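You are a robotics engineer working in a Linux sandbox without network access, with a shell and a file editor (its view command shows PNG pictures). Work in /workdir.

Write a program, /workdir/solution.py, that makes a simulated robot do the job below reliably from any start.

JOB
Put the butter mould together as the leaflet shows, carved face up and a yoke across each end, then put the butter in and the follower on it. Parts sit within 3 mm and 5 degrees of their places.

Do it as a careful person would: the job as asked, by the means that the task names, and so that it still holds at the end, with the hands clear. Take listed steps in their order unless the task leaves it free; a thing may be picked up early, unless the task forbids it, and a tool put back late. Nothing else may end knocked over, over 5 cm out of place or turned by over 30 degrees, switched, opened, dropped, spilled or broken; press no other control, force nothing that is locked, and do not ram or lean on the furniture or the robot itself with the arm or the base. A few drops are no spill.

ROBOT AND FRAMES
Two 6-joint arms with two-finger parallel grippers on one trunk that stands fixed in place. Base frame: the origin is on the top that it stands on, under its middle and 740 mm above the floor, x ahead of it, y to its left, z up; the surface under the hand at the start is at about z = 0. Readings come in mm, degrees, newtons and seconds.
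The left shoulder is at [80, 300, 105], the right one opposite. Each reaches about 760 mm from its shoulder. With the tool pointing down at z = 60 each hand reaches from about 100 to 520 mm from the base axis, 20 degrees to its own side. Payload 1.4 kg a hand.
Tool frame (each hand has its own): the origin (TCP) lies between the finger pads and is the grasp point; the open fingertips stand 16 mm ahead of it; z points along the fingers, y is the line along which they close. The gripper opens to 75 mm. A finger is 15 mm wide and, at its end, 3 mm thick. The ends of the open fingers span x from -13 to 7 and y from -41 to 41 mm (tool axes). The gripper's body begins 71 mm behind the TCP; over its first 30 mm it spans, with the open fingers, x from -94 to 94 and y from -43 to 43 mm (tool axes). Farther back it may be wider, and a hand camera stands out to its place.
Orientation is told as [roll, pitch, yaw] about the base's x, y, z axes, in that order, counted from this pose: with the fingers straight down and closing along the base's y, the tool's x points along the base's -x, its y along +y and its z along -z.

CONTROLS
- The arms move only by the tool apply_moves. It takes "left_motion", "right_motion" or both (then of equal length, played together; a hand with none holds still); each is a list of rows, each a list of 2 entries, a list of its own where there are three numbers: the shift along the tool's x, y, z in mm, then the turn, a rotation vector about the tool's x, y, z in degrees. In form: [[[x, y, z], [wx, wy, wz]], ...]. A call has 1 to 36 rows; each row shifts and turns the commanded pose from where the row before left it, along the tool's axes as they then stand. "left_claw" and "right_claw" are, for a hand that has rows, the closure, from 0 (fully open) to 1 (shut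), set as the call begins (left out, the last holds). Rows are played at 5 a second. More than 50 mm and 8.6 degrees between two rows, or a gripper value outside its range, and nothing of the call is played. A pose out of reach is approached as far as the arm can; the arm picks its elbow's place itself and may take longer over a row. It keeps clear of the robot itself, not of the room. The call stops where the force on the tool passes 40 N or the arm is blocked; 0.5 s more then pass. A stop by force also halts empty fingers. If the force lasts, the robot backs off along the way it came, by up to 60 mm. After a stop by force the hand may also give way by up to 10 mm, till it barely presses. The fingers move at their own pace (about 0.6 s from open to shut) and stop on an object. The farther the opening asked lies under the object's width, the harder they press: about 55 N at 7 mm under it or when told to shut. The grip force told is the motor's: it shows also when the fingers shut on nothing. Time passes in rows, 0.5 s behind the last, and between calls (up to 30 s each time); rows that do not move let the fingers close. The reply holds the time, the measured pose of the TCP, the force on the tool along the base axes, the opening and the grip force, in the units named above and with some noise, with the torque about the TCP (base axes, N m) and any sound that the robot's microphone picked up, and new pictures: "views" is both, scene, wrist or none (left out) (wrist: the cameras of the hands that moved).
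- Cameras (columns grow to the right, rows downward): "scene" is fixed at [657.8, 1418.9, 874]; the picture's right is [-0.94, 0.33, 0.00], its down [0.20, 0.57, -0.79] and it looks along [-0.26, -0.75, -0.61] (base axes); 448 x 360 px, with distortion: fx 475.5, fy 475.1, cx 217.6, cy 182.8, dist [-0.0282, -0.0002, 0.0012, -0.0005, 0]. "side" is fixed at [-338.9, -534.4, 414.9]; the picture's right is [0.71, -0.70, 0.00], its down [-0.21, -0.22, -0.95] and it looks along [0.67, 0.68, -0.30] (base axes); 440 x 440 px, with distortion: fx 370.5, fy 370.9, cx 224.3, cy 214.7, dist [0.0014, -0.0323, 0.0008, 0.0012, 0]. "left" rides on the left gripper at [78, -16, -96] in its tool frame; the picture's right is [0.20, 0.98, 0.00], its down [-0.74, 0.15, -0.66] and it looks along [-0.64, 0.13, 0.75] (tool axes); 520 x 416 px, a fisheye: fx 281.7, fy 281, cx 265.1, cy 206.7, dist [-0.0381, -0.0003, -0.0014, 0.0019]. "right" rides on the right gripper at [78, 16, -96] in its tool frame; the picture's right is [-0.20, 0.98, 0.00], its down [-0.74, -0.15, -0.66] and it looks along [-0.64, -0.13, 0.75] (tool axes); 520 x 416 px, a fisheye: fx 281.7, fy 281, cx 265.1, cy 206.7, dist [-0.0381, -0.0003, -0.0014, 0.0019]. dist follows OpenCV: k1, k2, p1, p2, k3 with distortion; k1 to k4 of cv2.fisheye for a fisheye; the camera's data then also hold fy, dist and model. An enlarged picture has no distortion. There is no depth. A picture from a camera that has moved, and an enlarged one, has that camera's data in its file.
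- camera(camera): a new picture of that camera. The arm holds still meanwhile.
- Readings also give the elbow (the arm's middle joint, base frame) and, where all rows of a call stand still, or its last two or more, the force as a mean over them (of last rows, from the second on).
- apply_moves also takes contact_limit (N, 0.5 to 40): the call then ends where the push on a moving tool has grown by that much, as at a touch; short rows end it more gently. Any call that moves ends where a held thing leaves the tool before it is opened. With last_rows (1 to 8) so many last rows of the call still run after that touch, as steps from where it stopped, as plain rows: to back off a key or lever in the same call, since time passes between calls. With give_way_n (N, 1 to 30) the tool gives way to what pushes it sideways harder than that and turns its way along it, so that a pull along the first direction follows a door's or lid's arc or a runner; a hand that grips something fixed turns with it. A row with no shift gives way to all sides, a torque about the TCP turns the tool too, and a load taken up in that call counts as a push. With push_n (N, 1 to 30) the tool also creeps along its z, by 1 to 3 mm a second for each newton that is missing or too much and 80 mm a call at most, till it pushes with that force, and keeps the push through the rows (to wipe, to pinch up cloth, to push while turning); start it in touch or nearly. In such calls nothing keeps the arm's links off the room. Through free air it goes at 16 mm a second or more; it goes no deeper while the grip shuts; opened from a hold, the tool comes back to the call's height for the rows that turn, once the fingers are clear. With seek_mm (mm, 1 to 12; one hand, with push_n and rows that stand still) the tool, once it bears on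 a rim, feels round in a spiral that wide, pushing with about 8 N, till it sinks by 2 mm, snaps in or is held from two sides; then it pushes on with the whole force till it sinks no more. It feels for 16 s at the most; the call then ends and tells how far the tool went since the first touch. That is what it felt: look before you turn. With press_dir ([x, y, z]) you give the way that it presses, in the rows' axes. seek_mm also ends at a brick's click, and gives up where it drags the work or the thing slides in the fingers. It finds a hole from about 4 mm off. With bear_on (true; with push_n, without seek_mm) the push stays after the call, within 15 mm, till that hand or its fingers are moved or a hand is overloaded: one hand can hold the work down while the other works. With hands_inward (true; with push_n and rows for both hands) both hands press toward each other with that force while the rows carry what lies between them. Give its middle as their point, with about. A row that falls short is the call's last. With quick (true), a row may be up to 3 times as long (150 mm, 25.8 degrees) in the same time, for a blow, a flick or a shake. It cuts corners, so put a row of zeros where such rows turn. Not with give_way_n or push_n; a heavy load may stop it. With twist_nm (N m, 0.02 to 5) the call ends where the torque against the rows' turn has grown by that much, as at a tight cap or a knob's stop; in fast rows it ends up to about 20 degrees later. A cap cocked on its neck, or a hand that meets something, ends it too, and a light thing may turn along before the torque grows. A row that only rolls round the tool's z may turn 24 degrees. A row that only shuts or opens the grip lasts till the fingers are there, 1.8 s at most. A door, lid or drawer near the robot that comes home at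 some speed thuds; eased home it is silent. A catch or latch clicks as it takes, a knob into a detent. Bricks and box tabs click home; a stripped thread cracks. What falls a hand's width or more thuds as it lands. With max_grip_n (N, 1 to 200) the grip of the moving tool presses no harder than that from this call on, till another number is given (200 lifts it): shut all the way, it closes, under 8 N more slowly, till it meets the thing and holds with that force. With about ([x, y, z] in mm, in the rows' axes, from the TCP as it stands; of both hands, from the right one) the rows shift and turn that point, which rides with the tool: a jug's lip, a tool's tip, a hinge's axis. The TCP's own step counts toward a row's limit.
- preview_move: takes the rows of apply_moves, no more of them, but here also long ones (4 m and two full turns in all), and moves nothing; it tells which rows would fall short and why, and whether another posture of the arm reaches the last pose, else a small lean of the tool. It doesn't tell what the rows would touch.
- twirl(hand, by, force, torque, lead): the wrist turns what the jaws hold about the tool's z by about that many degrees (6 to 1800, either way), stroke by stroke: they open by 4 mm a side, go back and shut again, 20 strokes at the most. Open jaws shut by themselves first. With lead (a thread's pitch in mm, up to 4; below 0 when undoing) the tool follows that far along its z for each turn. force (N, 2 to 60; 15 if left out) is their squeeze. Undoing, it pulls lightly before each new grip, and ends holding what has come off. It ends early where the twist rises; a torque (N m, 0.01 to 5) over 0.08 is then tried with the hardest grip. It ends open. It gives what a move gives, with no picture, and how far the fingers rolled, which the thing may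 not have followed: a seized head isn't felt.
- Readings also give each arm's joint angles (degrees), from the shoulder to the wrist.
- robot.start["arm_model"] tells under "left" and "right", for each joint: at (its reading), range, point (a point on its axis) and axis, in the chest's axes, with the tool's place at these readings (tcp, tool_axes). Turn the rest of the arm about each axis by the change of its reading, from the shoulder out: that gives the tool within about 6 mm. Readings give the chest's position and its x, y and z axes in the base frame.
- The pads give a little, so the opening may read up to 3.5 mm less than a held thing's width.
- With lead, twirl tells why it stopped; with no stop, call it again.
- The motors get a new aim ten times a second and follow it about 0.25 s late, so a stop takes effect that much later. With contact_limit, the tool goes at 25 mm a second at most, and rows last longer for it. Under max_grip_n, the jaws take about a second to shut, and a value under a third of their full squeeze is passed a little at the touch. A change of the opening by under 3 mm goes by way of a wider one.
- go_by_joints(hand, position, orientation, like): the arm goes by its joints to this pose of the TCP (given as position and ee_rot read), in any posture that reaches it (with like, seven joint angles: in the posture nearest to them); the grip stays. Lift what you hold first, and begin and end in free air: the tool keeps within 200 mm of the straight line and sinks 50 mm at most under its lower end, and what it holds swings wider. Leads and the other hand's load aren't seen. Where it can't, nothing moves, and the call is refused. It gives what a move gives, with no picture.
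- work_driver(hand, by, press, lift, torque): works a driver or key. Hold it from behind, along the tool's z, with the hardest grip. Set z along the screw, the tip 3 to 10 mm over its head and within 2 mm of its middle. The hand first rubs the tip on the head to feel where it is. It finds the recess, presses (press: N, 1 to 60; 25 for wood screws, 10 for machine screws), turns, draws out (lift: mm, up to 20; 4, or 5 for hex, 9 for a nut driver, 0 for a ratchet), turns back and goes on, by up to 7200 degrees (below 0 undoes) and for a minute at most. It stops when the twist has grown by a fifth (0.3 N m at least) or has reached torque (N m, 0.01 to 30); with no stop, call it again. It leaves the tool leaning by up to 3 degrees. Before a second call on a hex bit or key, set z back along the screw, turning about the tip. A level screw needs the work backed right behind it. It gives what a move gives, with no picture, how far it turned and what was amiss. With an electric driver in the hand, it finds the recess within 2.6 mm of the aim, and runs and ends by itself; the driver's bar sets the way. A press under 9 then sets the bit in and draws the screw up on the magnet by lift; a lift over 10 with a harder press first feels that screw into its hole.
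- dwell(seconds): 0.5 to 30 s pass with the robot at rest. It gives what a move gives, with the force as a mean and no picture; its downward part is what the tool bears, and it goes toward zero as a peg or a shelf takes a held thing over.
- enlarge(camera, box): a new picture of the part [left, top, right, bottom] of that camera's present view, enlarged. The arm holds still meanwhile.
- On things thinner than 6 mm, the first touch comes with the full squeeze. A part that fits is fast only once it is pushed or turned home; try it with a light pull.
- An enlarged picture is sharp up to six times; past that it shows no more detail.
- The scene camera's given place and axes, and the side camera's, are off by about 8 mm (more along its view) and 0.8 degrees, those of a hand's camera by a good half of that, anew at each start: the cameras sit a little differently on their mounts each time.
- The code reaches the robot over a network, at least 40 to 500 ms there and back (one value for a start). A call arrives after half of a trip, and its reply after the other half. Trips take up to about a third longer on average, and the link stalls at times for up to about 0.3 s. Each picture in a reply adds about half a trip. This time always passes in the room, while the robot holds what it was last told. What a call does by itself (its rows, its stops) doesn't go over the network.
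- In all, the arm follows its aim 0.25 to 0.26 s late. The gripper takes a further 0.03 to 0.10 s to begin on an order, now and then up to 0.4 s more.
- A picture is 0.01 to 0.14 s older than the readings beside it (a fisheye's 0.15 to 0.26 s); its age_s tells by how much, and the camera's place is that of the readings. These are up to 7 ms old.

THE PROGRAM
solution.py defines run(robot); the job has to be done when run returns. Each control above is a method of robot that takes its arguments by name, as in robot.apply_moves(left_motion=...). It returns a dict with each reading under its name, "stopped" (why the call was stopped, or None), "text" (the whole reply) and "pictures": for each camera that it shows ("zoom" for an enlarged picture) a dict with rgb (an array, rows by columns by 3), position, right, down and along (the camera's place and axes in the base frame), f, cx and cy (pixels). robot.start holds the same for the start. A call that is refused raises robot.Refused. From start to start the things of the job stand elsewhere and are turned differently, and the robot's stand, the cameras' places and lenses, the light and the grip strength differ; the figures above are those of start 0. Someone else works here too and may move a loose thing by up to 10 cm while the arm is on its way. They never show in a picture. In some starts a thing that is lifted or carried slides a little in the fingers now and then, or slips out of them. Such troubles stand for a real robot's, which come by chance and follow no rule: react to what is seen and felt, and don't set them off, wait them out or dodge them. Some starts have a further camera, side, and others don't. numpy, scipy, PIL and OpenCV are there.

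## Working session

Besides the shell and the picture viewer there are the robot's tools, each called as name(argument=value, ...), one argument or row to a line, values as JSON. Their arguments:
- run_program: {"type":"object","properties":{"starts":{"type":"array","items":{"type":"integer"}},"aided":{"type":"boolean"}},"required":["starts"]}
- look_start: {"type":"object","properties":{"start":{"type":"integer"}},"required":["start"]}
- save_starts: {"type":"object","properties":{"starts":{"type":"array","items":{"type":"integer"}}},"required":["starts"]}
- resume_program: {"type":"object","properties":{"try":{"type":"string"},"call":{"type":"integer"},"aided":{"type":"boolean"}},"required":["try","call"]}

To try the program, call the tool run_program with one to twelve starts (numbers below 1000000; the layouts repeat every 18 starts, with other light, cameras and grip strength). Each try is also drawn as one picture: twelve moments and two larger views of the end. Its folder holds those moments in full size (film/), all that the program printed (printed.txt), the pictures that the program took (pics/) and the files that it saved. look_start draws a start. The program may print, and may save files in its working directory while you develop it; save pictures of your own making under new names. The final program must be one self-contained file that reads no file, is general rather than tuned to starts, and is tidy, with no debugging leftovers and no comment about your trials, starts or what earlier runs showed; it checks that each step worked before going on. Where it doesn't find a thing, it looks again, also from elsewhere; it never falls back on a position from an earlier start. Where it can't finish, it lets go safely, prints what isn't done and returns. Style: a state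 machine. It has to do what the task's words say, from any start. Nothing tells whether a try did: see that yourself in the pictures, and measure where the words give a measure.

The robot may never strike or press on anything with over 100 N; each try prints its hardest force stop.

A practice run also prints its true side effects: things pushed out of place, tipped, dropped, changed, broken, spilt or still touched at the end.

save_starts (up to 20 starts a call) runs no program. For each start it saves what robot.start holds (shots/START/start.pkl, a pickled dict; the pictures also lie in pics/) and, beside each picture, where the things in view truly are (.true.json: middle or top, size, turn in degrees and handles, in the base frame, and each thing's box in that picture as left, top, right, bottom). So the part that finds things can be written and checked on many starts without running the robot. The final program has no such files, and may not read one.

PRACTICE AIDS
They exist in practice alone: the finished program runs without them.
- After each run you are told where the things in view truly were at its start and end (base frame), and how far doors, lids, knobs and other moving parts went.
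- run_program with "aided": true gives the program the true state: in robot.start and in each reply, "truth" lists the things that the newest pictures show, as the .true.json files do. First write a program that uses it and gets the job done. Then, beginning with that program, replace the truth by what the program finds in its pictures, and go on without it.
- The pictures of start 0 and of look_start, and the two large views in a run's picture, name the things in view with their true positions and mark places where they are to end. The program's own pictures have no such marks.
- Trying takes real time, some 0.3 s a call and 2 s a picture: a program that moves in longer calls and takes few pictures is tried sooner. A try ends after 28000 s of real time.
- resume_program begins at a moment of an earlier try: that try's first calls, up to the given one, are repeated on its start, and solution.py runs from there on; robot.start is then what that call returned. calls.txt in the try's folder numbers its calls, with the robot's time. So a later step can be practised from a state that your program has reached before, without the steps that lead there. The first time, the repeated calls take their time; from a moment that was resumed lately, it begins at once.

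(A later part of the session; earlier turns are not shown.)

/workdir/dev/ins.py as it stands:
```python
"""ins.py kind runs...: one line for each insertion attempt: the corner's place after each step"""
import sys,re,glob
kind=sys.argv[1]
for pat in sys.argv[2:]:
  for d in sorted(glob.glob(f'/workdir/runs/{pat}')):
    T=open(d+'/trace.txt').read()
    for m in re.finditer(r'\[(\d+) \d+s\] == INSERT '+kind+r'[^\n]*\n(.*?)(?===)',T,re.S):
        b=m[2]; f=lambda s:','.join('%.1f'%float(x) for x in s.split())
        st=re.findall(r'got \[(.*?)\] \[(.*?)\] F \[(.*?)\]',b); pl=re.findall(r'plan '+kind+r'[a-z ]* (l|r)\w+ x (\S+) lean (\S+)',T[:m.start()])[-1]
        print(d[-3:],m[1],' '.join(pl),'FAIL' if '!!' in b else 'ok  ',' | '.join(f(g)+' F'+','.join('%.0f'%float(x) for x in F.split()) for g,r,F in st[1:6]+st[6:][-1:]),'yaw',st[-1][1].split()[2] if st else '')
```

```bash
cd /workdir; python3 dev/ins.py end '011*'; python3 dev/ins.py yoke '011*';  python3 dev/ins.py butter '011*'; python3 dev/ins.py follower '011*'
```

```text
107 154 l 0 7 ok   -0.8,-1.3,53.8 F-1,-1,2 | -0.5,-1.7,53.2 F0,0,-1 | -0.9,-2.0,53.8 F1,1,-2 | 1.6,0.5,54.1 F-1,-1,1 | -0.5,0.7,50.5 F-1,1,0 | 0.4,0.2,-0.6 F-2,0,14 yaw 0.1
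107 177 l 0 14 ok   -0.2,-0.5,53.0 F-1,-1,0 | -0.0,-1.7,54.0 F0,2,-2 | -0.4,-1.7,54.1 F1,2,-1 | 0.1,0.6,54.2 F-2,-2,0 | -0.4,0.5,51.4 F-0,0,-0 | 0.4,1.2,-1.2 F-0,0,12 yaw 0.
108 94 l 0 14 ok   -1.2,-2.2,54.7 F-0,0,1 | -0.2,-2.5,54.4 F2,1,-1 | 0.8,-2.8,54.7 F1,1,-1 | 1.5,1.4,55.0 F-0,-2,0 | -0.8,0.1,50.0 F-0,1,-0 | 0.0,0.1,-1.3 F0,-1,9 yaw -0.
108 118 l 0 21 FAIL -2.9,-2.0,53.7 F1,1,4 | 0.2,-3.0,53.2 F1,1,-1 | -0.4,-2.9,53.6 F-0,-1,3 | -1.0,2.7,53.8 F0,-2,1 | -1.2,-0.7,53.5 F1,1,2 | -6.3,-0.1,51.8 F4,1,15 yaw -0.1
108 128 l 0 21 FAIL -1.9,-1.9,51.9 F-0,-1,0 | 0.1,-2.6,53.7 F0,1,-1 | -0.3,-3.2,55.1 F0,1,-2 | -1.0,3.2,53.9 F0,-0,-0 | -0.1,-1.2,51.3 F-0,1,-0 | -5.1,0.2,49.4 F2,0,12 yaw -0.3
108 138 l 0 21 FAIL -0.7,-3.3,54.6 F1,1,0 | 1.4,-3.8,54.1 F1,1,-2 | 1.5,-1.6,53.1 F0,-1,1 | 1.2,3.2,53.3 F-1,-1,-0 | 2.2,-1.6,52.8 F0,1,-1 | -4.3,-0.2,47.3 F2,1,9 yaw 0.
108 148 l 0 21 FAIL -1.9,-1.1,51.4 F-0,-0,1 | 1.9,-3.7,53.5 F1,2,-1 | 2.1,-2.6,52.9 F0,0,0 | 1.2,4.3,51.9 F-0,-2,-0 | 1.5,-0.8,52.5 F-1,1,1 | -4.4,1.6,41.1 F4,-1,17 yaw 0.2
108 159 l 0 21 FAIL  yaw 
108 173 l 0 21 ok   -2.1,-0.6,52.0 F-1,-1,0 | -1.4,-2.6,54.1 F0,2,0 | -0.2,-2.8,55.2 F1,1,-1 | -0.7,1.2,54.0 F-0,-2,0 | 0.2,-0.1,52.1 F1,2,-1 | -0.6,2.1,-1.1 F4,0,10 yaw -0.3
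110 101 r 0 14 ok   -2.2,-1.0,54.0 F-1,-1,0 | -1.1,-0.9,54.7 F1,1,-2 | -0.4,-1.1,52.9 F1,1,-1 | -0.5,-0.2,54.3 F-2,-2,1 | -0.2,-0.5,52.4 F0,0,1 | 0.2,0.9,1.6 F2,0,12 yaw -0.1
110 125 l 0 21 FAIL -1.5,-0.5,53.1 F-0,-1,1 | 0.5,-1.6,53.8 F1,1,-1 | -0.0,-2.0,53.8 F1,0,0 | 0.0,1.4,53.7 F-1,-2,-0 | -0.3,-1.2,53.8 F-0,1,8 | -5.1,-0.5,50.9 F2,2,23 yaw 0.1
110 135 l 0 21 ok   -1.1,-1.6,53.7 F-1,-1,1 | 0.1,-3.4,53.8 F0,-0,-0 | 0.5,-2.6,54.0 F-0,-0,2 | 1.2,2.9,54.0 F-1,-2,-0 | 0.2,-0.8,53.3 F0,0,6 | -1.3,0.2,-2.1 F-1,2,3 yaw 0.1
111 63 l 0 14 ok   -1.4,-0.2,52.8 F-1,-2,1 | 0.1,-2.9,54.7 F0,0,-0 | 0.6,-2.7,55.0 F0,-2,1 | 1.6,0.3,54.5 F-0,-2,1 | -0.1,0.6,50.8 F0,2,-1 | -1.8,0.3,-0.3 F0,-1,6 yaw -0.3
111 86 l 0 7 ok   -1.7,-0.5,52.8 F0,-1,1 | -1.3,-2.0,54.3 F1,1,-0 | 0.7,-0.6,51.5 F1,-1,1 | -0.0,0.5,55.5 F-0,-1,-0 | -0.3,0.7,49.5 F-1,0,-0 | -0.5,0.7,-0.4 F-2,-0,19 yaw -0.4
112 80 l 0 7 ok   -0.8,-2.2,53.8 F-1,1,2 | -0.1,-3.2,54.2 F-0,1,-1 | 0.7,-3.1,53.8 F-1,1,3 | 0.2,0.7,54.7 F-2,0,0 | -0.7,0.3,50.7 F-0,0,1 | -0.3,0.1,-1.4 F0,-0,10 yaw -0.1
112 109 l 0 7 ok   -2.1,-2.0,52.9 F-1,0,0 | -1.2,-1.4,53.7 F1,1,-2 | -0.1,-2.2,52.9 F0,0,-0 | -0.9,1.1,53.7 F1,-1,-0 | -0.5,1.2,51.1 F-0,-0,0 | -0.3,0.5,-1.2 F-1,1,9 yaw -0.3
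113 88 r 0 7 ok   -0.8,-2.5,53.7 F0,1,6 | -0.0,-2.4,53.9 F1,1,2 | 0.6,-3.3,54.1 F1,2,2 | 2.3,0.9,53.7 F-1,-0,1 | 1.5,1.0,50.2 F-0,-0,-0 | 1.6,1.5,-1.5 F-1,1,12 yaw -0.
113 121 r 0 0 FAIL -0.8,-1.8,54.7 F-0,1,5 | 0.7,-2.4,54.4 F1,0,3 | 0.9,-2.4,54.4 F0,1,3 | 1.0,-1.0,54.6 F0,-0,4 | 0.7,-1.3,54.6 F-2,1,17 | 1.9,-0.1,50.8 F-0,2,25 yaw 0.2
113 131 r 0 0 FAIL -1.5,-2.6,54.3 F-1,-0,4 | -0.5,-2.1,54.5 F2,1,-0 | 0.2,-3.6,54.7 F0,1,2 | 0.4,-1.3,54.1 F-1,-0,10 | -0.1,-1.7,54.3 F-0,0,15 | 1.6,-1.0,51.4 F-0,1,26 yaw 0.6
113 141 r 0 0 ok   -1.2,-0.6,53.1 F-1,0,1 | 0.4,-0.2,53.6 F1,0,-1 | 1.3,-1.8,53.3 F-0,2,1 | 0.3,1.6,53.8 F1,-1,0 | 1.4,1.2,50.8 F1,0,-0 | 2.4,0.8,0.0 F0,1,12 yaw -0.1
107 200 l 0 7 ok   4.0,-1.7,18.5 F-2,2,0 | -2.8,-1.5,19.5 F2,-3,-0 | 1.3,-2.1,4.6 F-2,3,9 | 0.2,0.2,4.6 F1,-3,-0 | -0.1,0.2,1.5 F-1,2,0 | -0.5,0.1,-0.9 F-2,2,3 yaw -0.3
107 221 r 0 28 FAIL 5.2,-2.2,17.7 F1,1,-0 | -4.0,-4.3,21.2 F2,2,-0 | 0.6,-3.4,4.9 F-2,-1,2 | -2.4,0.7,4.9 F-1,-0,0 | -1.6,-2.1,5.4 F3,3,2 | -2.6,-0.6,4.1 F-0,-1,9 yaw -0.
107 231 r 0 28 ok   4.4,-0.8,16.6 F-2,-2,0 | -2.9,-3.5,19.1 F2,2,-1 | 0.5,-3.3,4.2 F-1,-0,3 | -1.8,1.2,3.4 F-2,-4,-0 | -0.7,-0.4,2.1 F-0,-0,1 | 0.4,-0.1,-3.3 F-0,1,5 yaw -0.1
108 196 l 0 7 ok   4.4,-2.1,17.6 F-1,1,1 | -2.7,-2.1,18.5 F1,0,-1 | 1.5,-2.2,4.3 F-2,2,11 | -1.5,0.8,3.9 F-1,-2,1 | -1.1,0.7,0.6 F0,-0,1 | 0.6,0.2,-1.6 F-3,2,6 yaw 0.2
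108 214 l 0 21 ok   2.5,-4.3,17.5 F1,0,0 | -2.6,-3.4,20.0 F1,-1,-2 | 0.3,-2.8,3.7 F-0,0,3 | 0.7,1.3,4.7 F-0,-2,-0 | -1.8,-0.2,1.7 F-1,2,1 | 0.6,0.7,-2.2 F-1,2,3 yaw 0.3
110 158 l 0 0 FAIL 5.1,-2.2,17.2 F-0,-0,1 | -1.8,-3.1,19.1 F1,1,-1 | 1.1,-3.2,5.4 F-0,1,4 | -0.8,-1.0,5.1 F-1,-2,2 | 0.4,-1.7,5.6 F-1,2,13 | 1.6,-1.1,4.0 F-2,2,24 yaw -0.2
110 168 l 0 0 FAIL 2.7,-1.8,18.5 F-0,0,1 | -2.0,-2.8,18.7 F1,1,-1 | 1.8,-1.8,5.5 F-1,0,4 | -0.5,1.4,5.1 F-2,-2,0 | 0.2,-0.5,5.2 F-0,2,14 | 1.6,0.3,3.4 F-2,3,24 yaw -0.3
110 178 l 0 0 FAIL 2.9,-2.7,19.7 F-0,0,2 | -1.7,-2.8,19.2 F2,1,-1 | 1.6,-2.6,4.8 F-2,1,7 | 0.3,1.2,4.7 F-1,-1,0 | 0.3,-0.5,5.3 F-0,-0,15 | 1.6,0.2,3.8 F-3,2,23 yaw -0.4
110 188 l 0 0 FAIL 3.7,-2.1,18.0 F0,0,-1 | -1.6,-3.3,18.7 F1,1,-0 | 1.9,-2.2,4.9 F-1,1,8 | -0.4,-1.2,4.5 F-1,1,3 | 1.1,-1.3,5.7 F-0,2,11 | 2.5,-0.8,4.1 F-3,2,23 yaw 0.
110 198 l 0 0 FAIL 3.0,-2.0,19.0 F-2,-1,-0 | -2.4,-3.1,19.9 F2,0,-1 | 1.2,-2.8,5.6 F-1,0,4 | -0.9,-0.6,4.6 F-1,-1,3 | 0.2,-0.8,5.4 F0,2,12 | 1.7,-0.3,4.2 F-3,3,23 yaw -0.2
110 218 l 0 0 FAIL 4.2,-2.6,18.5 F0,1,0 | -1.5,-2.7,19.3 F1,-0,-1 | 2.9,-3.2,5.5 F-2,2,11 | 0.4,-1.6,5.5 F-1,-3,6 | 1.9,-2.1,6.4 F-3,1,16 | 2.9,-1.4,4.8 F-3,4,24 yaw -0.2
110 228 l 0 0 ok   3.6,-1.2,17.5 F-1,-2,1 | -1.6,-2.5,19.5 F0,1,-0 | 2.1,-2.0,5.0 F0,4,6 | -0.5,1.3,4.4 F-2,-2,-0 | 0.5,1.1,1.1 F1,2,-2 | 0.6,1.0,-0.7 F-1,-0,6 yaw -0.3
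110 247 r 0 14 ok   5.3,-3.3,19.8 F1,-0,-0 | -2.4,-2.0,19.0 F2,1,-0 | 0.8,-1.9,3.2 F-1,-0,1 | 0.0,1.1,2.4 F-2,-2,-0 | 0.7,0.6,0.6 F0,-0,1 | 0.2,0.1,-2.0 F0,-0,8 yaw 0.
111 109 l 0 7 ok   3.9,-3.1,20.4 F0,2,0 | -1.7,-2.3,20.6 F1,2,-0 | 1.1,-2.9,5.7 F-1,0,1 | 0.2,5.1,7.3 F-0,-1,-2 | 1.2,0.5,4.6 F-0,1,1 | -0.0,0.1,-0.5 F-0,2,1 yaw -0.1
111 127 l 0 7 ok   5.0,0.2,19.4 F0,-1,0 | -3.1,-3.0,20.5 F1,1,-1 | 1.4,-2.0,5.3 F-3,1,3 | 0.5,1.1,4.9 F-1,-2,0 | -0.1,1.3,1.9 F1,-0,2 | -0.2,1.3,-1.1 F-0,-1,9 yaw -0.2
112 138 l 0 7 ok   3.6,-2.8,18.1 F-1,1,1 | -3.4,-1.2,18.9 F2,-0,-1 | 0.6,-1.1,3.4 F-1,1,1 | 0.0,-0.1,4.1 F2,-2,-1 | -0.3,0.9,1.6 F-1,0,0 | -0.6,0.3,-1.8 F-1,1,6 yaw -0.
112 169 l 0 7 ok   4.4,-2.8,19.4 F-1,0,1 | -3.4,-2.2,18.7 F1,-0,-1 | -0.2,-1.8,3.7 F-1,0,0 | -1.0,1.8,3.7 F1,-1,-1 | -0.9,1.4,3.3 F-1,0,0 | 0.2,0.4,-3.0 F-1,1,6 yaw 0.
113 164 r 0 7 ok   3.6,-2.7,19.9 F-1,2,0 | -2.4,-2.0,19.7 F0,-1,-1 | 1.2,-1.1,4.4 F-0,1,-0 | 1.3,-0.0,5.4 F2,-3,-1 | 0.2,-0.5,1.9 F-1,-0,1 | 0.0,-0.7,-0.3 F-1,1,4 yaw -0.1
113 182 r 0 14 ok   5.5,-2.4,19.1 F-1,-0,0 | -2.6,-2.2,19.4 F1,-0,-2 | -0.5,-2.2,3.4 F-0,-1,1 | -0.5,1.8,3.2 F-0,-0,-1 | -0.3,1.5,0.2 F-2,-0,-0 | -0.6,1.2,-3.0 F0,1,1 yaw 0.3
107 253 l 0 0 ok   0.4,-0.4,55.4 F-2,-0,-1 | 0.1,-1.4,54.7 F1,1,-2 | 1.3,-1.1,38.3 F0,-0,-1 | -0.6,1.4,40.4 F1,-0,-2 | -0.1,-0.3,36.9 F-1,0,0 | 1.5,0.5,22.5 F-1,0,4 yaw 0.
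108 236 l 0 7 ok   -0.1,-1.6,54.6 F0,-0,-1 | -0.6,-1.6,55.3 F1,-0,-3 | 0.3,-1.7,40.3 F-0,-0,0 | -0.6,1.0,40.8 F-2,-1,-1 | 0.3,-1.2,38.3 F-0,0,-1 | -0.6,0.2,24.9 F-0,-1,-0 yaw 0.2
110 265 r 0 28 ok   -1.1,0.7,56.0 F-1,-1,-1 | -1.1,-1.6,55.2 F2,2,-3 | 0.9,-1.2,38.4 F-2,-2,-1 | -1.2,0.9,39.1 F-2,-3,-1 | 0.2,-1.8,36.9 F0,1,0 | -1.0,-0.5,25.2 F-1,-1,6 yaw -0.
111 152 l 0 14 ok   -1.3,-1.8,55.3 F-2,-1,-1 | -2.4,-1.9,55.2 F0,0,-1 | -0.3,-2.5,38.3 F-1,-0,-1 | -1.9,1.5,40.2 F1,0,-2 | -0.8,-0.5,37.5 F-0,-0,-1 | -0.8,-0.3,22.0 F-1,-0,-1 yaw 0.1
112 187 l 0 7 ok   0.4,0.4,54.9 F-0,-0,0 | -0.1,-2.3,54.4 F1,0,-1 | 0.5,-1.8,39.9 F-1,-0,-1 | -0.4,-0.2,40.9 F0,1,-2 | -0.2,0.7,37.1 F0,-1,-0 | -0.3,0.8,22.2 F-1,1,4 yaw -0.
113 200 r 0 0 ok   0.1,0.0,55.7 F-0,-2,-2 | -0.1,-0.9,55.5 F2,1,-2 | -0.7,-1.7,39.1 F-1,-0,-0 | -1.5,0.3,39.4 F-1,-2,-2 | -1.8,-0.6,36.4 F-1,0,-1 | -0.8,-0.6,22.9 F-0,-0,3 yaw 0.
107 272 l 0 7 ok   -1.0,-2.8,18.9 F-1,-1,-1 | 0.5,-3.9,19.9 F1,1,-2 | 1.0,-3.2,4.8 F1,1,4 | 0.1,-0.1,4.6 F-2,-2,1 | 0.9,0.3,1.5 F0,1,1 | 1.3,1.1,-0.8 F-2,-0,14 yaw -0.3
108 255 l 0 42 FAIL -1.5,-0.8,16.2 F-0,-0,-0 | 0.2,-2.6,18.0 F2,1,-1 | -2.2,-3.5,4.2 F4,1,8 | -2.4,-0.5,3.6 F-1,-1,2 | -6.5,-2.7,5.7 F6,3,12 | -7.3,-3.9,1.6 F6,3,15 yaw 0.2
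108 265 l 0 42 ok   -2.5,-2.1,17.2 F1,0,-1 | -0.5,-4.4,19.1 F1,1,-2 | -2.7,-4.0,4.5 F0,0,3 | -1.0,1.9,3.9 F-1,-1,0 | -0.5,-0.0,1.8 F0,-0,-0 | -2.7,-0.2,-0.7 F2,0,6 yaw 0.
110 292 l 0 7 ok   -2.7,-2.3,19.8 F-2,-1,1 | 0.2,-3.2,20.0 F2,1,-1 | -0.2,-2.0,5.0 F-1,-1,2 | -0.3,-0.4,4.2 F-0,-1,2 | 0.4,-0.7,1.5 F1,1,-2 | 0.7,0.6,-0.5 F-2,-0,3 yaw -0.
111 171 l 0 42 ok   -3.4,-2.4,18.9 F1,-0,2 | 0.6,-2.9,19.2 F0,-1,-1 | 0.7,-1.1,5.3 F1,-0,7 | 0.2,2.3,4.6 F-2,-1,0 | 0.2,0.4,1.7 F0,-1,2 | -0.1,2.8,0.4 F4,-2,10 yaw -0.
112 218 l 0 7 ok   -0.8,-1.0,19.6 F-0,-0,1 | 1.3,-3.8,20.1 F0,0,-1 | 1.2,-1.6,4.0 F-0,-0,0 | 0.7,1.9,4.0 F0,-1,1 | 0.5,2.0,1.2 F0,0,0 | 0.9,0.3,-0.9 F-1,1,17 yaw 0.
113 234 r 0 7 ok   -1.6,-1.3,20.6 F-1,-1,1 | 1.2,-2.6,20.0 F1,0,-1 | 0.9,-0.4,3.0 F-0,-2,-1 | -1.1,2.8,4.3 F-1,-2,-0 | 0.4,1.0,1.0 F0,1,3 | -0.0,1.6,-0.4 F-1,-1,15 yaw 0.1
```

```bash
cd /workdir; wc -l src/*.py dev/*.py; ls runs | tail -20
```

```text
   187 src/a_geometry.py
   111 src/b_things.py
    73 src/c_kinematics.py
   232 src/d_vision.py
    93 src/e_belief.py
   183 src/f_arm.py
   125 src/g_scene.py
   192 src/h_plan.py
    59 src/i_search.py
   312 src/j_job.py
  1567 dev/_all.py
    19 dev/anch.py
    26 dev/anch2.py
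    24 dev/anch3.py
    34 dev/anch4.py
    35 dev/armfit.py
     8 dev/build.py
   238 dev/c_kin.py
    25 dev/cams.py
    25 dev/det.py
    45 dev/edges.py
    22 dev/exp1.py
   105 dev/exp2.py
    35 dev/exp3.py
    21 dev/exp4.py
    15 dev/feas.py
    22 dev/feas2.py
    11 dev/fing.py
    54 dev/fing2.py
    20 dev/fit1.py
    43 dev/fit2.py
    10 dev/ins.py
    35 dev/kin0.py
    11 dev/lag.py
    10 dev/layouts.py
    49 dev/lib.py
    22 dev/mkposes.py
    16 dev/mock0.py
    25 dev/mock1.py
    36 dev/mock2.py
    12 dev/mont.py
     1 dev/poses.py
    50 dev/replay.py
    18 dev/show.py
    34 dev/survey1.py
     4 dev/t1.py
    10 dev/t2.py
    35 dev/t3.py
    18 dev/topview.py
    67 dev/trace.py
   117 dev/v0.py
    31 dev/watch.py
  4572 total
007_start7
007_start8
007_start9
008_start0
008_start3
009_start0
010_start100
010_start101
010_start102
010_start103
010_start104
010_start105
011_start106
011_start107
011_start108
011_start109
011_start110
011_start111
011_start112
011_start113
```

```bash
cd /workdir; cat src/a_geometry.py src/b_things.py
```

```text
import itertools
import re
from dataclasses import dataclass
from enum import Enum

import cv2
import numpy as np
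from scipy.ndimage import maximum_filter1d
from scipy.spatial import ConvexHull
from scipy.spatial.transform import Rotation

X, Y, Z = np.eye(3)
DEG = np.pi / 180
HANDS = ("left", "right")


# ---------------------------------------------------------------- rigid motions
# A pose is a 4 x 4 matrix in mm; a twist is (shift, rotation vector) in the pose's own axes.

def unit(vectors):
    return vectors / (np.linalg.norm(vectors, axis=-1, keepdims=True) + 1e-12)


def rot(vector):
    return Rotation.from_rotvec(vector).as_matrix()


def pose(position=(0, 0, 0), rotation=None):
    out = np.eye(4)
    out[:3, 3] = position
    if rotation is not None:
        out[:3, :3] = rotation
    return out


def turn(axis, degrees):
    return pose(rotation=rot(axis * degrees * DEG))


def flat(x, y, z, yaw):
    return pose((x, y, z), rot(Z * yaw * DEG))


def inverse(T):
    return pose(-T[:3, :3].T @ T[:3, 3], T[:3, :3].T)


def apply(T, points):
    return np.asarray(points, float) @ T[:3, :3].T + T[:3, 3]


def from_twist(twist):
    return pose(twist[:3], rot(twist[3:]))


def to_twist(T):
    return np.r_[T[:3, 3], Rotation.from_matrix(T[:3, :3]).as_rotvec()]


def adjoint(T):
    """Carries a twist from the axes of T into the axes in which T is given."""
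    R = T[:3, :3]
    return np.block([[R, np.cross(T[:3, 3], R.T).T], [np.zeros((3, 3)), R]])


def raised(T, height):
    return pose((0, 0, height)) @ T


def yaw_of(T):
    return np.arctan2(T[1, 0], T[0, 0]) / DEG


def tilt_of(T):
    return np.arccos(np.clip(T[2, 2], -1, 1)) / DEG


def spread(shift, angle):
    """Covariance of a twist from its deviations in mm and degrees (one or three of each)."""
    return np.diag(np.r_[np.ones(3) * shift, np.ones(3) * angle * DEG] ** 2)


# ---------------------------------------------------------------- solid models

def box(xs, ys, zs):
    return np.array(list(itertools.product(xs, ys, zs)), float)


def drum(*rings):
    """A turned piece from (radius, z) pairs."""
    angles = np.arange(12) * np.pi / 6
    return np.array([(radius * np.cos(a), radius * np.sin(a), z) for a in angles for radius, z in rings])


def line(start, end):
    """A mark: point, tangent and outward direction along a level line."""
    step = np.subtract(end, start)
    return [(point, unit(step), Z) for point in np.linspace(start, end, int(np.linalg.norm(step) / 2))]


def circle(radius, z):
    spokes = rot(np.outer(np.linspace(0, 2 * np.pi, int(6 * radius), endpoint=False), Z)) @ X
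    return [(radius * spoke + z * Z, np.cross(Z, spoke), Z) for spoke in spokes]


def mirrored(piece, axis):
    return [piece, piece * (1 - 2 * axis)]


class Shape:
    """A union of convex pieces, given by their planes, with points along its creases."""

    def __init__(self, planes, corners, creases):
        most = max(map(len, planes))
        self.planes = np.array([np.vstack([p, np.tile(p[0], (most - len(p), 1))]) for p in planes])
        self.corners, self.creases = corners, creases
        self.points, self.tangents, self.normals = creases[:, 0], creases[:, 1], creases[:, 2]
        self.low, self.high = corners.min(0), corners.max(0)
        self.middle = (self.low + self.high) / 2
        self.radius = np.linalg.norm(corners, axis=1).max()

    @classmethod
    def of(cls, *pieces, rounded=(), marks=()):
        """From the corners of each piece. Rounded pieces show no creases; marks on the top count as such."""
        everything = [*pieces, *rounded]
        planes = [np.unique(ConvexHull(piece).equations.round(5) + 0.0, axis=0) for piece in everything]
        solid = cls(planes, np.vstack(everything), np.zeros((0, 3, 3)))
        creases = {tuple(np.floor(crease[0] / 1.2)): crease
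                   for piece, faces in zip(pieces, planes) for crease in solid._creases_of(piece, faces)}
        return cls(planes, solid.corners, np.array([*creases.values(), *marks]).reshape(-1, 3, 3))

    @classmethod
    def joined(cls, solids):
        """From (shape, pose) pairs."""
        planes = [faces @ inverse(T) for shape, T in solids for faces in shape.planes]
        creases = [shape.creases @ T[:3, :3].T + np.outer(X, T[:3, 3]) for shape, T in solids]
        return cls(planes, np.vstack([apply(T, shape.corners) for shape, T in solids]), np.vstack(creases))

    def _creases_of(self, piece, planes):
        """Point, tangent and outward direction along those edges of a piece that show on the union."""
        around = (np.arange(24) + 0.5) * np.pi / 12
        on_face = np.abs(piece @ planes[:, :3].T + planes[:, 3]) < 0.01
        for i, j in itertools.combinations(range(len(piece)), 2):
            faces = planes[on_face[i] & on_face[j], :3]
            length = np.linalg.norm(piece[j] - piece[i])
            if len(faces) != 2 or length < 2:
                continue
            along = (piece[j] - piece[i]) / length
            count = int(length / 1.5)
            points = piece[i] + np.outer((np.arange(count) + 0.5) / count * length, along)
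            ring = np.outer(np.cos(around), faces[0]) + np.outer(np.sin(around), np.cross(along, faces[0]))
            inside = (self.distance((points[:, None] + 0.2 * ring).reshape(-1, 3)) < 0).reshape(count, -1)
            for point, filled in zip(points, inside):
                if abs(filled.mean() - 0.5) > 0.07 and 0 < filled.mean() < 0.9:
                    yield np.array([point, along, unit(ring[~filled].mean(0))])

    def distance(self, points):
        """How far the points lie outside (at least); negative inside."""
        pieces, faces, _ = self.planes.shape
        planes = self.planes.reshape(-1, 4)
        return (points @ planes[:, :3].T + planes[:, 3]).reshape(-1, pieces, faces).max(2).min(1)

    def hit(self, origin, rays):
        """The distance along each ray to the shape; inf where it misses."""
        pieces, faces, _ = self.planes.shape
        normals = self.planes[:, :, :3].reshape(-1, 3)
        gap = -(normals @ origin + self.planes[:, :, 3].ravel())
        slope = rays @ normals.T + 1e-12
        reach = (gap / slope).reshape(-1, pieces, faces)
        entering = (slope < 0).reshape(reach.shape)
        near = np.where(entering, reach, 0).max(2)
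        far = np.where(entering, np.inf, reach).min(2)
        return np.where(near < far, near, np.inf).min(1)


def first_hits(solids, rays):
    """For unit rays from the origin: the distance to the nearest of the (shape, pose) solids, and its index."""
    depth, index = np.full(len(rays), np.inf), np.full(len(rays), -1)
    for i, (shape, T) in enumerate(solids):
        centre = T[:3, 3]
        ahead = np.maximum(rays @ centre, 0)
        close = np.flatnonzero(centre @ centre - ahead ** 2 < shape.radius ** 2)
        if len(close):
            found = shape.hit(-T[:3, :3].T @ centre, rays[close] @ T[:3, :3])
            nearer = found < depth[close]
            depth[close[nearer]], index[close[nearer]] = found[nearer], i
    return depth, index


# ---------------------------------------------------------------- the things of the job
# A thing's origin lies under its middle, with x along its length and z up as it sits in the mould.

def base_shape():
    top = (10, 22)
    return Shape.of(box((-115, 115), (-65, 65), (0, 10)), box((-30.6, 30.6), (-12.6, 12.6), (10, 15)),
                    *mirrored(box((-115, 115), (37.5, 65), top), Y), *mirrored(box((90.7, 115), (-37.5, 37.5), top), X),
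                    *mirrored(box((-90.7, 90.7), (12.6, 24.5), top), Y), *mirrored(box((30.6, 90.7), (-12.6, 12.6), top), X))


def print_block_shape():
    """The carving shows a border line and a dot."""
    border = [mark for side in (1, -1) for edge in (0.8, -0.8)
              for mark in line((-41, side * 20 + edge, 19), (41, side * 20 + edge, 19))
              + line((side * 45 + edge, -16, 19), (side * 45 + edge, 16, 19))]
    return Shape.of(box((-49, 49), (-24.5, 24.5), (6, 19)), box((-30, 30), (-12.2, 12.2), (0, 6)), marks=border + circle(5.6, 19))


def side_board_shape():
    """Its dados are on the -y face, its notches in the top edge."""
    spans = [(49.6, 60.8, -1, 67), (60.8, 66.5, -6, 67), (66.5, 81.9, -6, 59.5), (81.9, 90, -6, 67)]
    ends = [piece for near, far, face, top in spans for piece in mirrored(box((near, far), (face, 6), (0, top)), X)]
    return Shape.of(box((-49.6, 49.6), (-6, 6), (0, 67)), *ends)


def end_board_shape():
    outline = [(20, 56)] + [(10 + 10 * np.cos(a * DEG), 62 + 10 * np.sin(a * DEG)) for a in (0, 30, 60, 90)]
    tab = np.array([(side * x, y, z) for x, z in outline for side in (1, -1) for y in (-5, 5)])
    return Shape.of(box((-29.5, 29.5), (-5, 5), (0, 56)), tab)


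def holder_shape(length, width, slot, slot_width):
    xs = (-length / 2, length / 2)
    inner, outer = slot - slot_width / 2, slot + slot_width / 2
    return Shape.of(box(xs, (-width / 2, width / 2), (0, 8)), box(xs, (-inner, inner), (8, 22)),
                    *mirrored(box(xs, (outer, width / 2), (8, 22)), Y))


@dataclass
class Lead:
    """How a part finds its opening along one of its axes: tilted, with one edge first, which is then pushed to its wall."""

    rim: float              # how high the part is above its seat when that edge reaches the opening
    half: float             # how far the edge lies from the middle
    tilt: float
    back: float             # how far the edge keeps from its wall on the way in
    push: float             # how far beyond the wall it is then led
    level: float = 0        # how high the edge lies on the part
    outward: int = 0        # 1 or -1 where it has to be the outer or the inner edge


@dataclass(eq=False)
class Kind:
    name: str
    shape: Shape
    hues: tuple             # the range of its colour, from yellow to red, against the table's
    rack: tuple = ()        # for a holder: the kind it holds, and where
    seats: tuple = ()       # its places on the base: for each, the poses in which it may sit there
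    leads: tuple = ()       # along its length and across it
    drop: float = 0         # how far above its seat it has to be let go
    holds: tuple = ()       # (x, z) of the places where the pads may take it
    width: float = 0        # between the pads
    headings: tuple = (0, 180)      # of the hand that takes it
    squeeze: float = 200


def both_ways(x, y, z, yaw):
    return flat(x, y, z, yaw), flat(x, y, z, yaw + 180)


YELLOW, WOOD, RED, DARK = (-0.5, -0.11), (-0.17, 0.13), (0.13, 0.5), (0, 0.5)
BASE = Kind("base", base_shape(), (-0.13, 0.3))
PRINT = Kind("print block", print_block_shape(), RED, seats=(both_ways(0, 0, 16, 0),),
             leads=(Lead(6, 30, 3, 3, 3.5), Lead(6, 12.2, 6, 3, 3.5)), holds=((0, 16.5), (20, 16.5), (-20, 16.5)), width=49)
SIDE = Kind("side board", side_board_shape(), WOOD, seats=((flat(0, 31, 12, 0),), (flat(0, -31, 12, 180),)),
            leads=(Lead(10, 90, 1.5, 3, 4), Lead(10, 6, 10, 3.5, 3.5, outward=-1)),
            holds=tuple((x, 52) for x in (0, 20, -20, 36, -36)), width=12)
END = Kind("end board", end_board_shape(), WOOD, seats=(both_ways(55.1, 0, 22, 90), both_ways(-55.1, 0, 22, 90)),
           leads=(Lead(57, 29.5, 5, 2, 2), Lead(57, 5, 10, 2.5, 3)), holds=((0, 54), (0, 60), (0, 65)), width=10)
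YOKE = Kind("yoke", Shape.of(box((-51, 51), (-7, 7), (15, 32)), *mirrored(box((38.5, 51), (-7, 7), (0, 15)), X)), DARK,
            seats=(both_ways(74.2, 0, 56.5, 90), both_ways(-74.2, 0, 56.5, 90)),
            leads=(Lead(22.5, 38.5, 4, -2.5, -1.5), Lead(7.5, 7, 9, 2.5, 3, level=15, outward=1)),
            holds=((0, 29), (24, 31), (-24, 31), (44, 31), (-44, 31)), width=14)
BUTTER = Kind("butter", Shape.of(box((-48, 48), (-23.5, 23.5), (0, 36))), YELLOW, seats=(both_ways(0, 0, 35, 0),),
              leads=(Lead(59, 48, 2, 1, 0.5), Lead(44, 23.5, 4, 1.5, 1)), drop=23.5, holds=((0, 32),), width=47, squeeze=14)
FOLLOWER = Kind("follower", Shape.of(box((-49, 49), (-24.5, 24.5), (0, 12)),
                                     rounded=[drum((12, 12), (9, 26)), drum((13, 26), (14, 30), (14, 39), (10, 42))]),
                WOOD, seats=(both_ways(0, 0, 71, 0),), leads=(Lead(23, 49, 3, 2.5, 2), Lead(8, 24.5, 4, 2.5, 2.5)),
                holds=((0, 32),), width=28, headings=tuple(range(0, 360, 15)))
SIDE_HOLDER = Kind("side board holder", holder_shape(140, 104, 32, 13.4), WOOD,
                   rack=(SIDE, (flat(0, 32, 8, 0), flat(0, -32, 8, 180))))
END_HOLDER = Kind("end board holder", holder_shape(50, 100, 30, 11.4), WOOD,
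                  rack=(END, (flat(0, 30, 8, 0), flat(0, -30, 8, 180))))
LEAFLET_ORDER = [PRINT, SIDE, SIDE, END, END, YOKE, YOKE, BUTTER, FOLLOWER]


# ---------------------------------------------------------------- the hand, in the tool's axes

TIP, PAD = 16, 9        # how far the fingertips and the middle of the pads stand ahead of the TCP
FINGER_SECTIONS = [(16, -6, 0, 2.65), (-10.7, -29.3, 1.3, 7.45), (-48, -62, 3.2, 22.9), (-71, -84, 4, 24)]  # z, back, inner, outer
FINGER_PIECES = [np.vstack([box((back, 7), (inner, outer), (z,)) for z, back, inner, outer in pair])
                 for pair in zip(FINGER_SECTIONS, FINGER_SECTIONS[1:])]
FINGERS = {side: Shape.of(*[piece * (1, side, 1) for piece in FINGER_PIECES]) for side in (1, -1)}
PALM = Shape.of(box((-94, 9), (-62, 62), (-101, -68)), box((-80, -8), (-40, 40), (-240, -101)))
CAMERA_CASE = Shape.of(box((55, 100), (-38, 38), (-128, -82)))


def finger_solids(opening):
    return [(shape, pose((0, side * opening / 2, 0))) for side, shape in FINGERS.items()]
```

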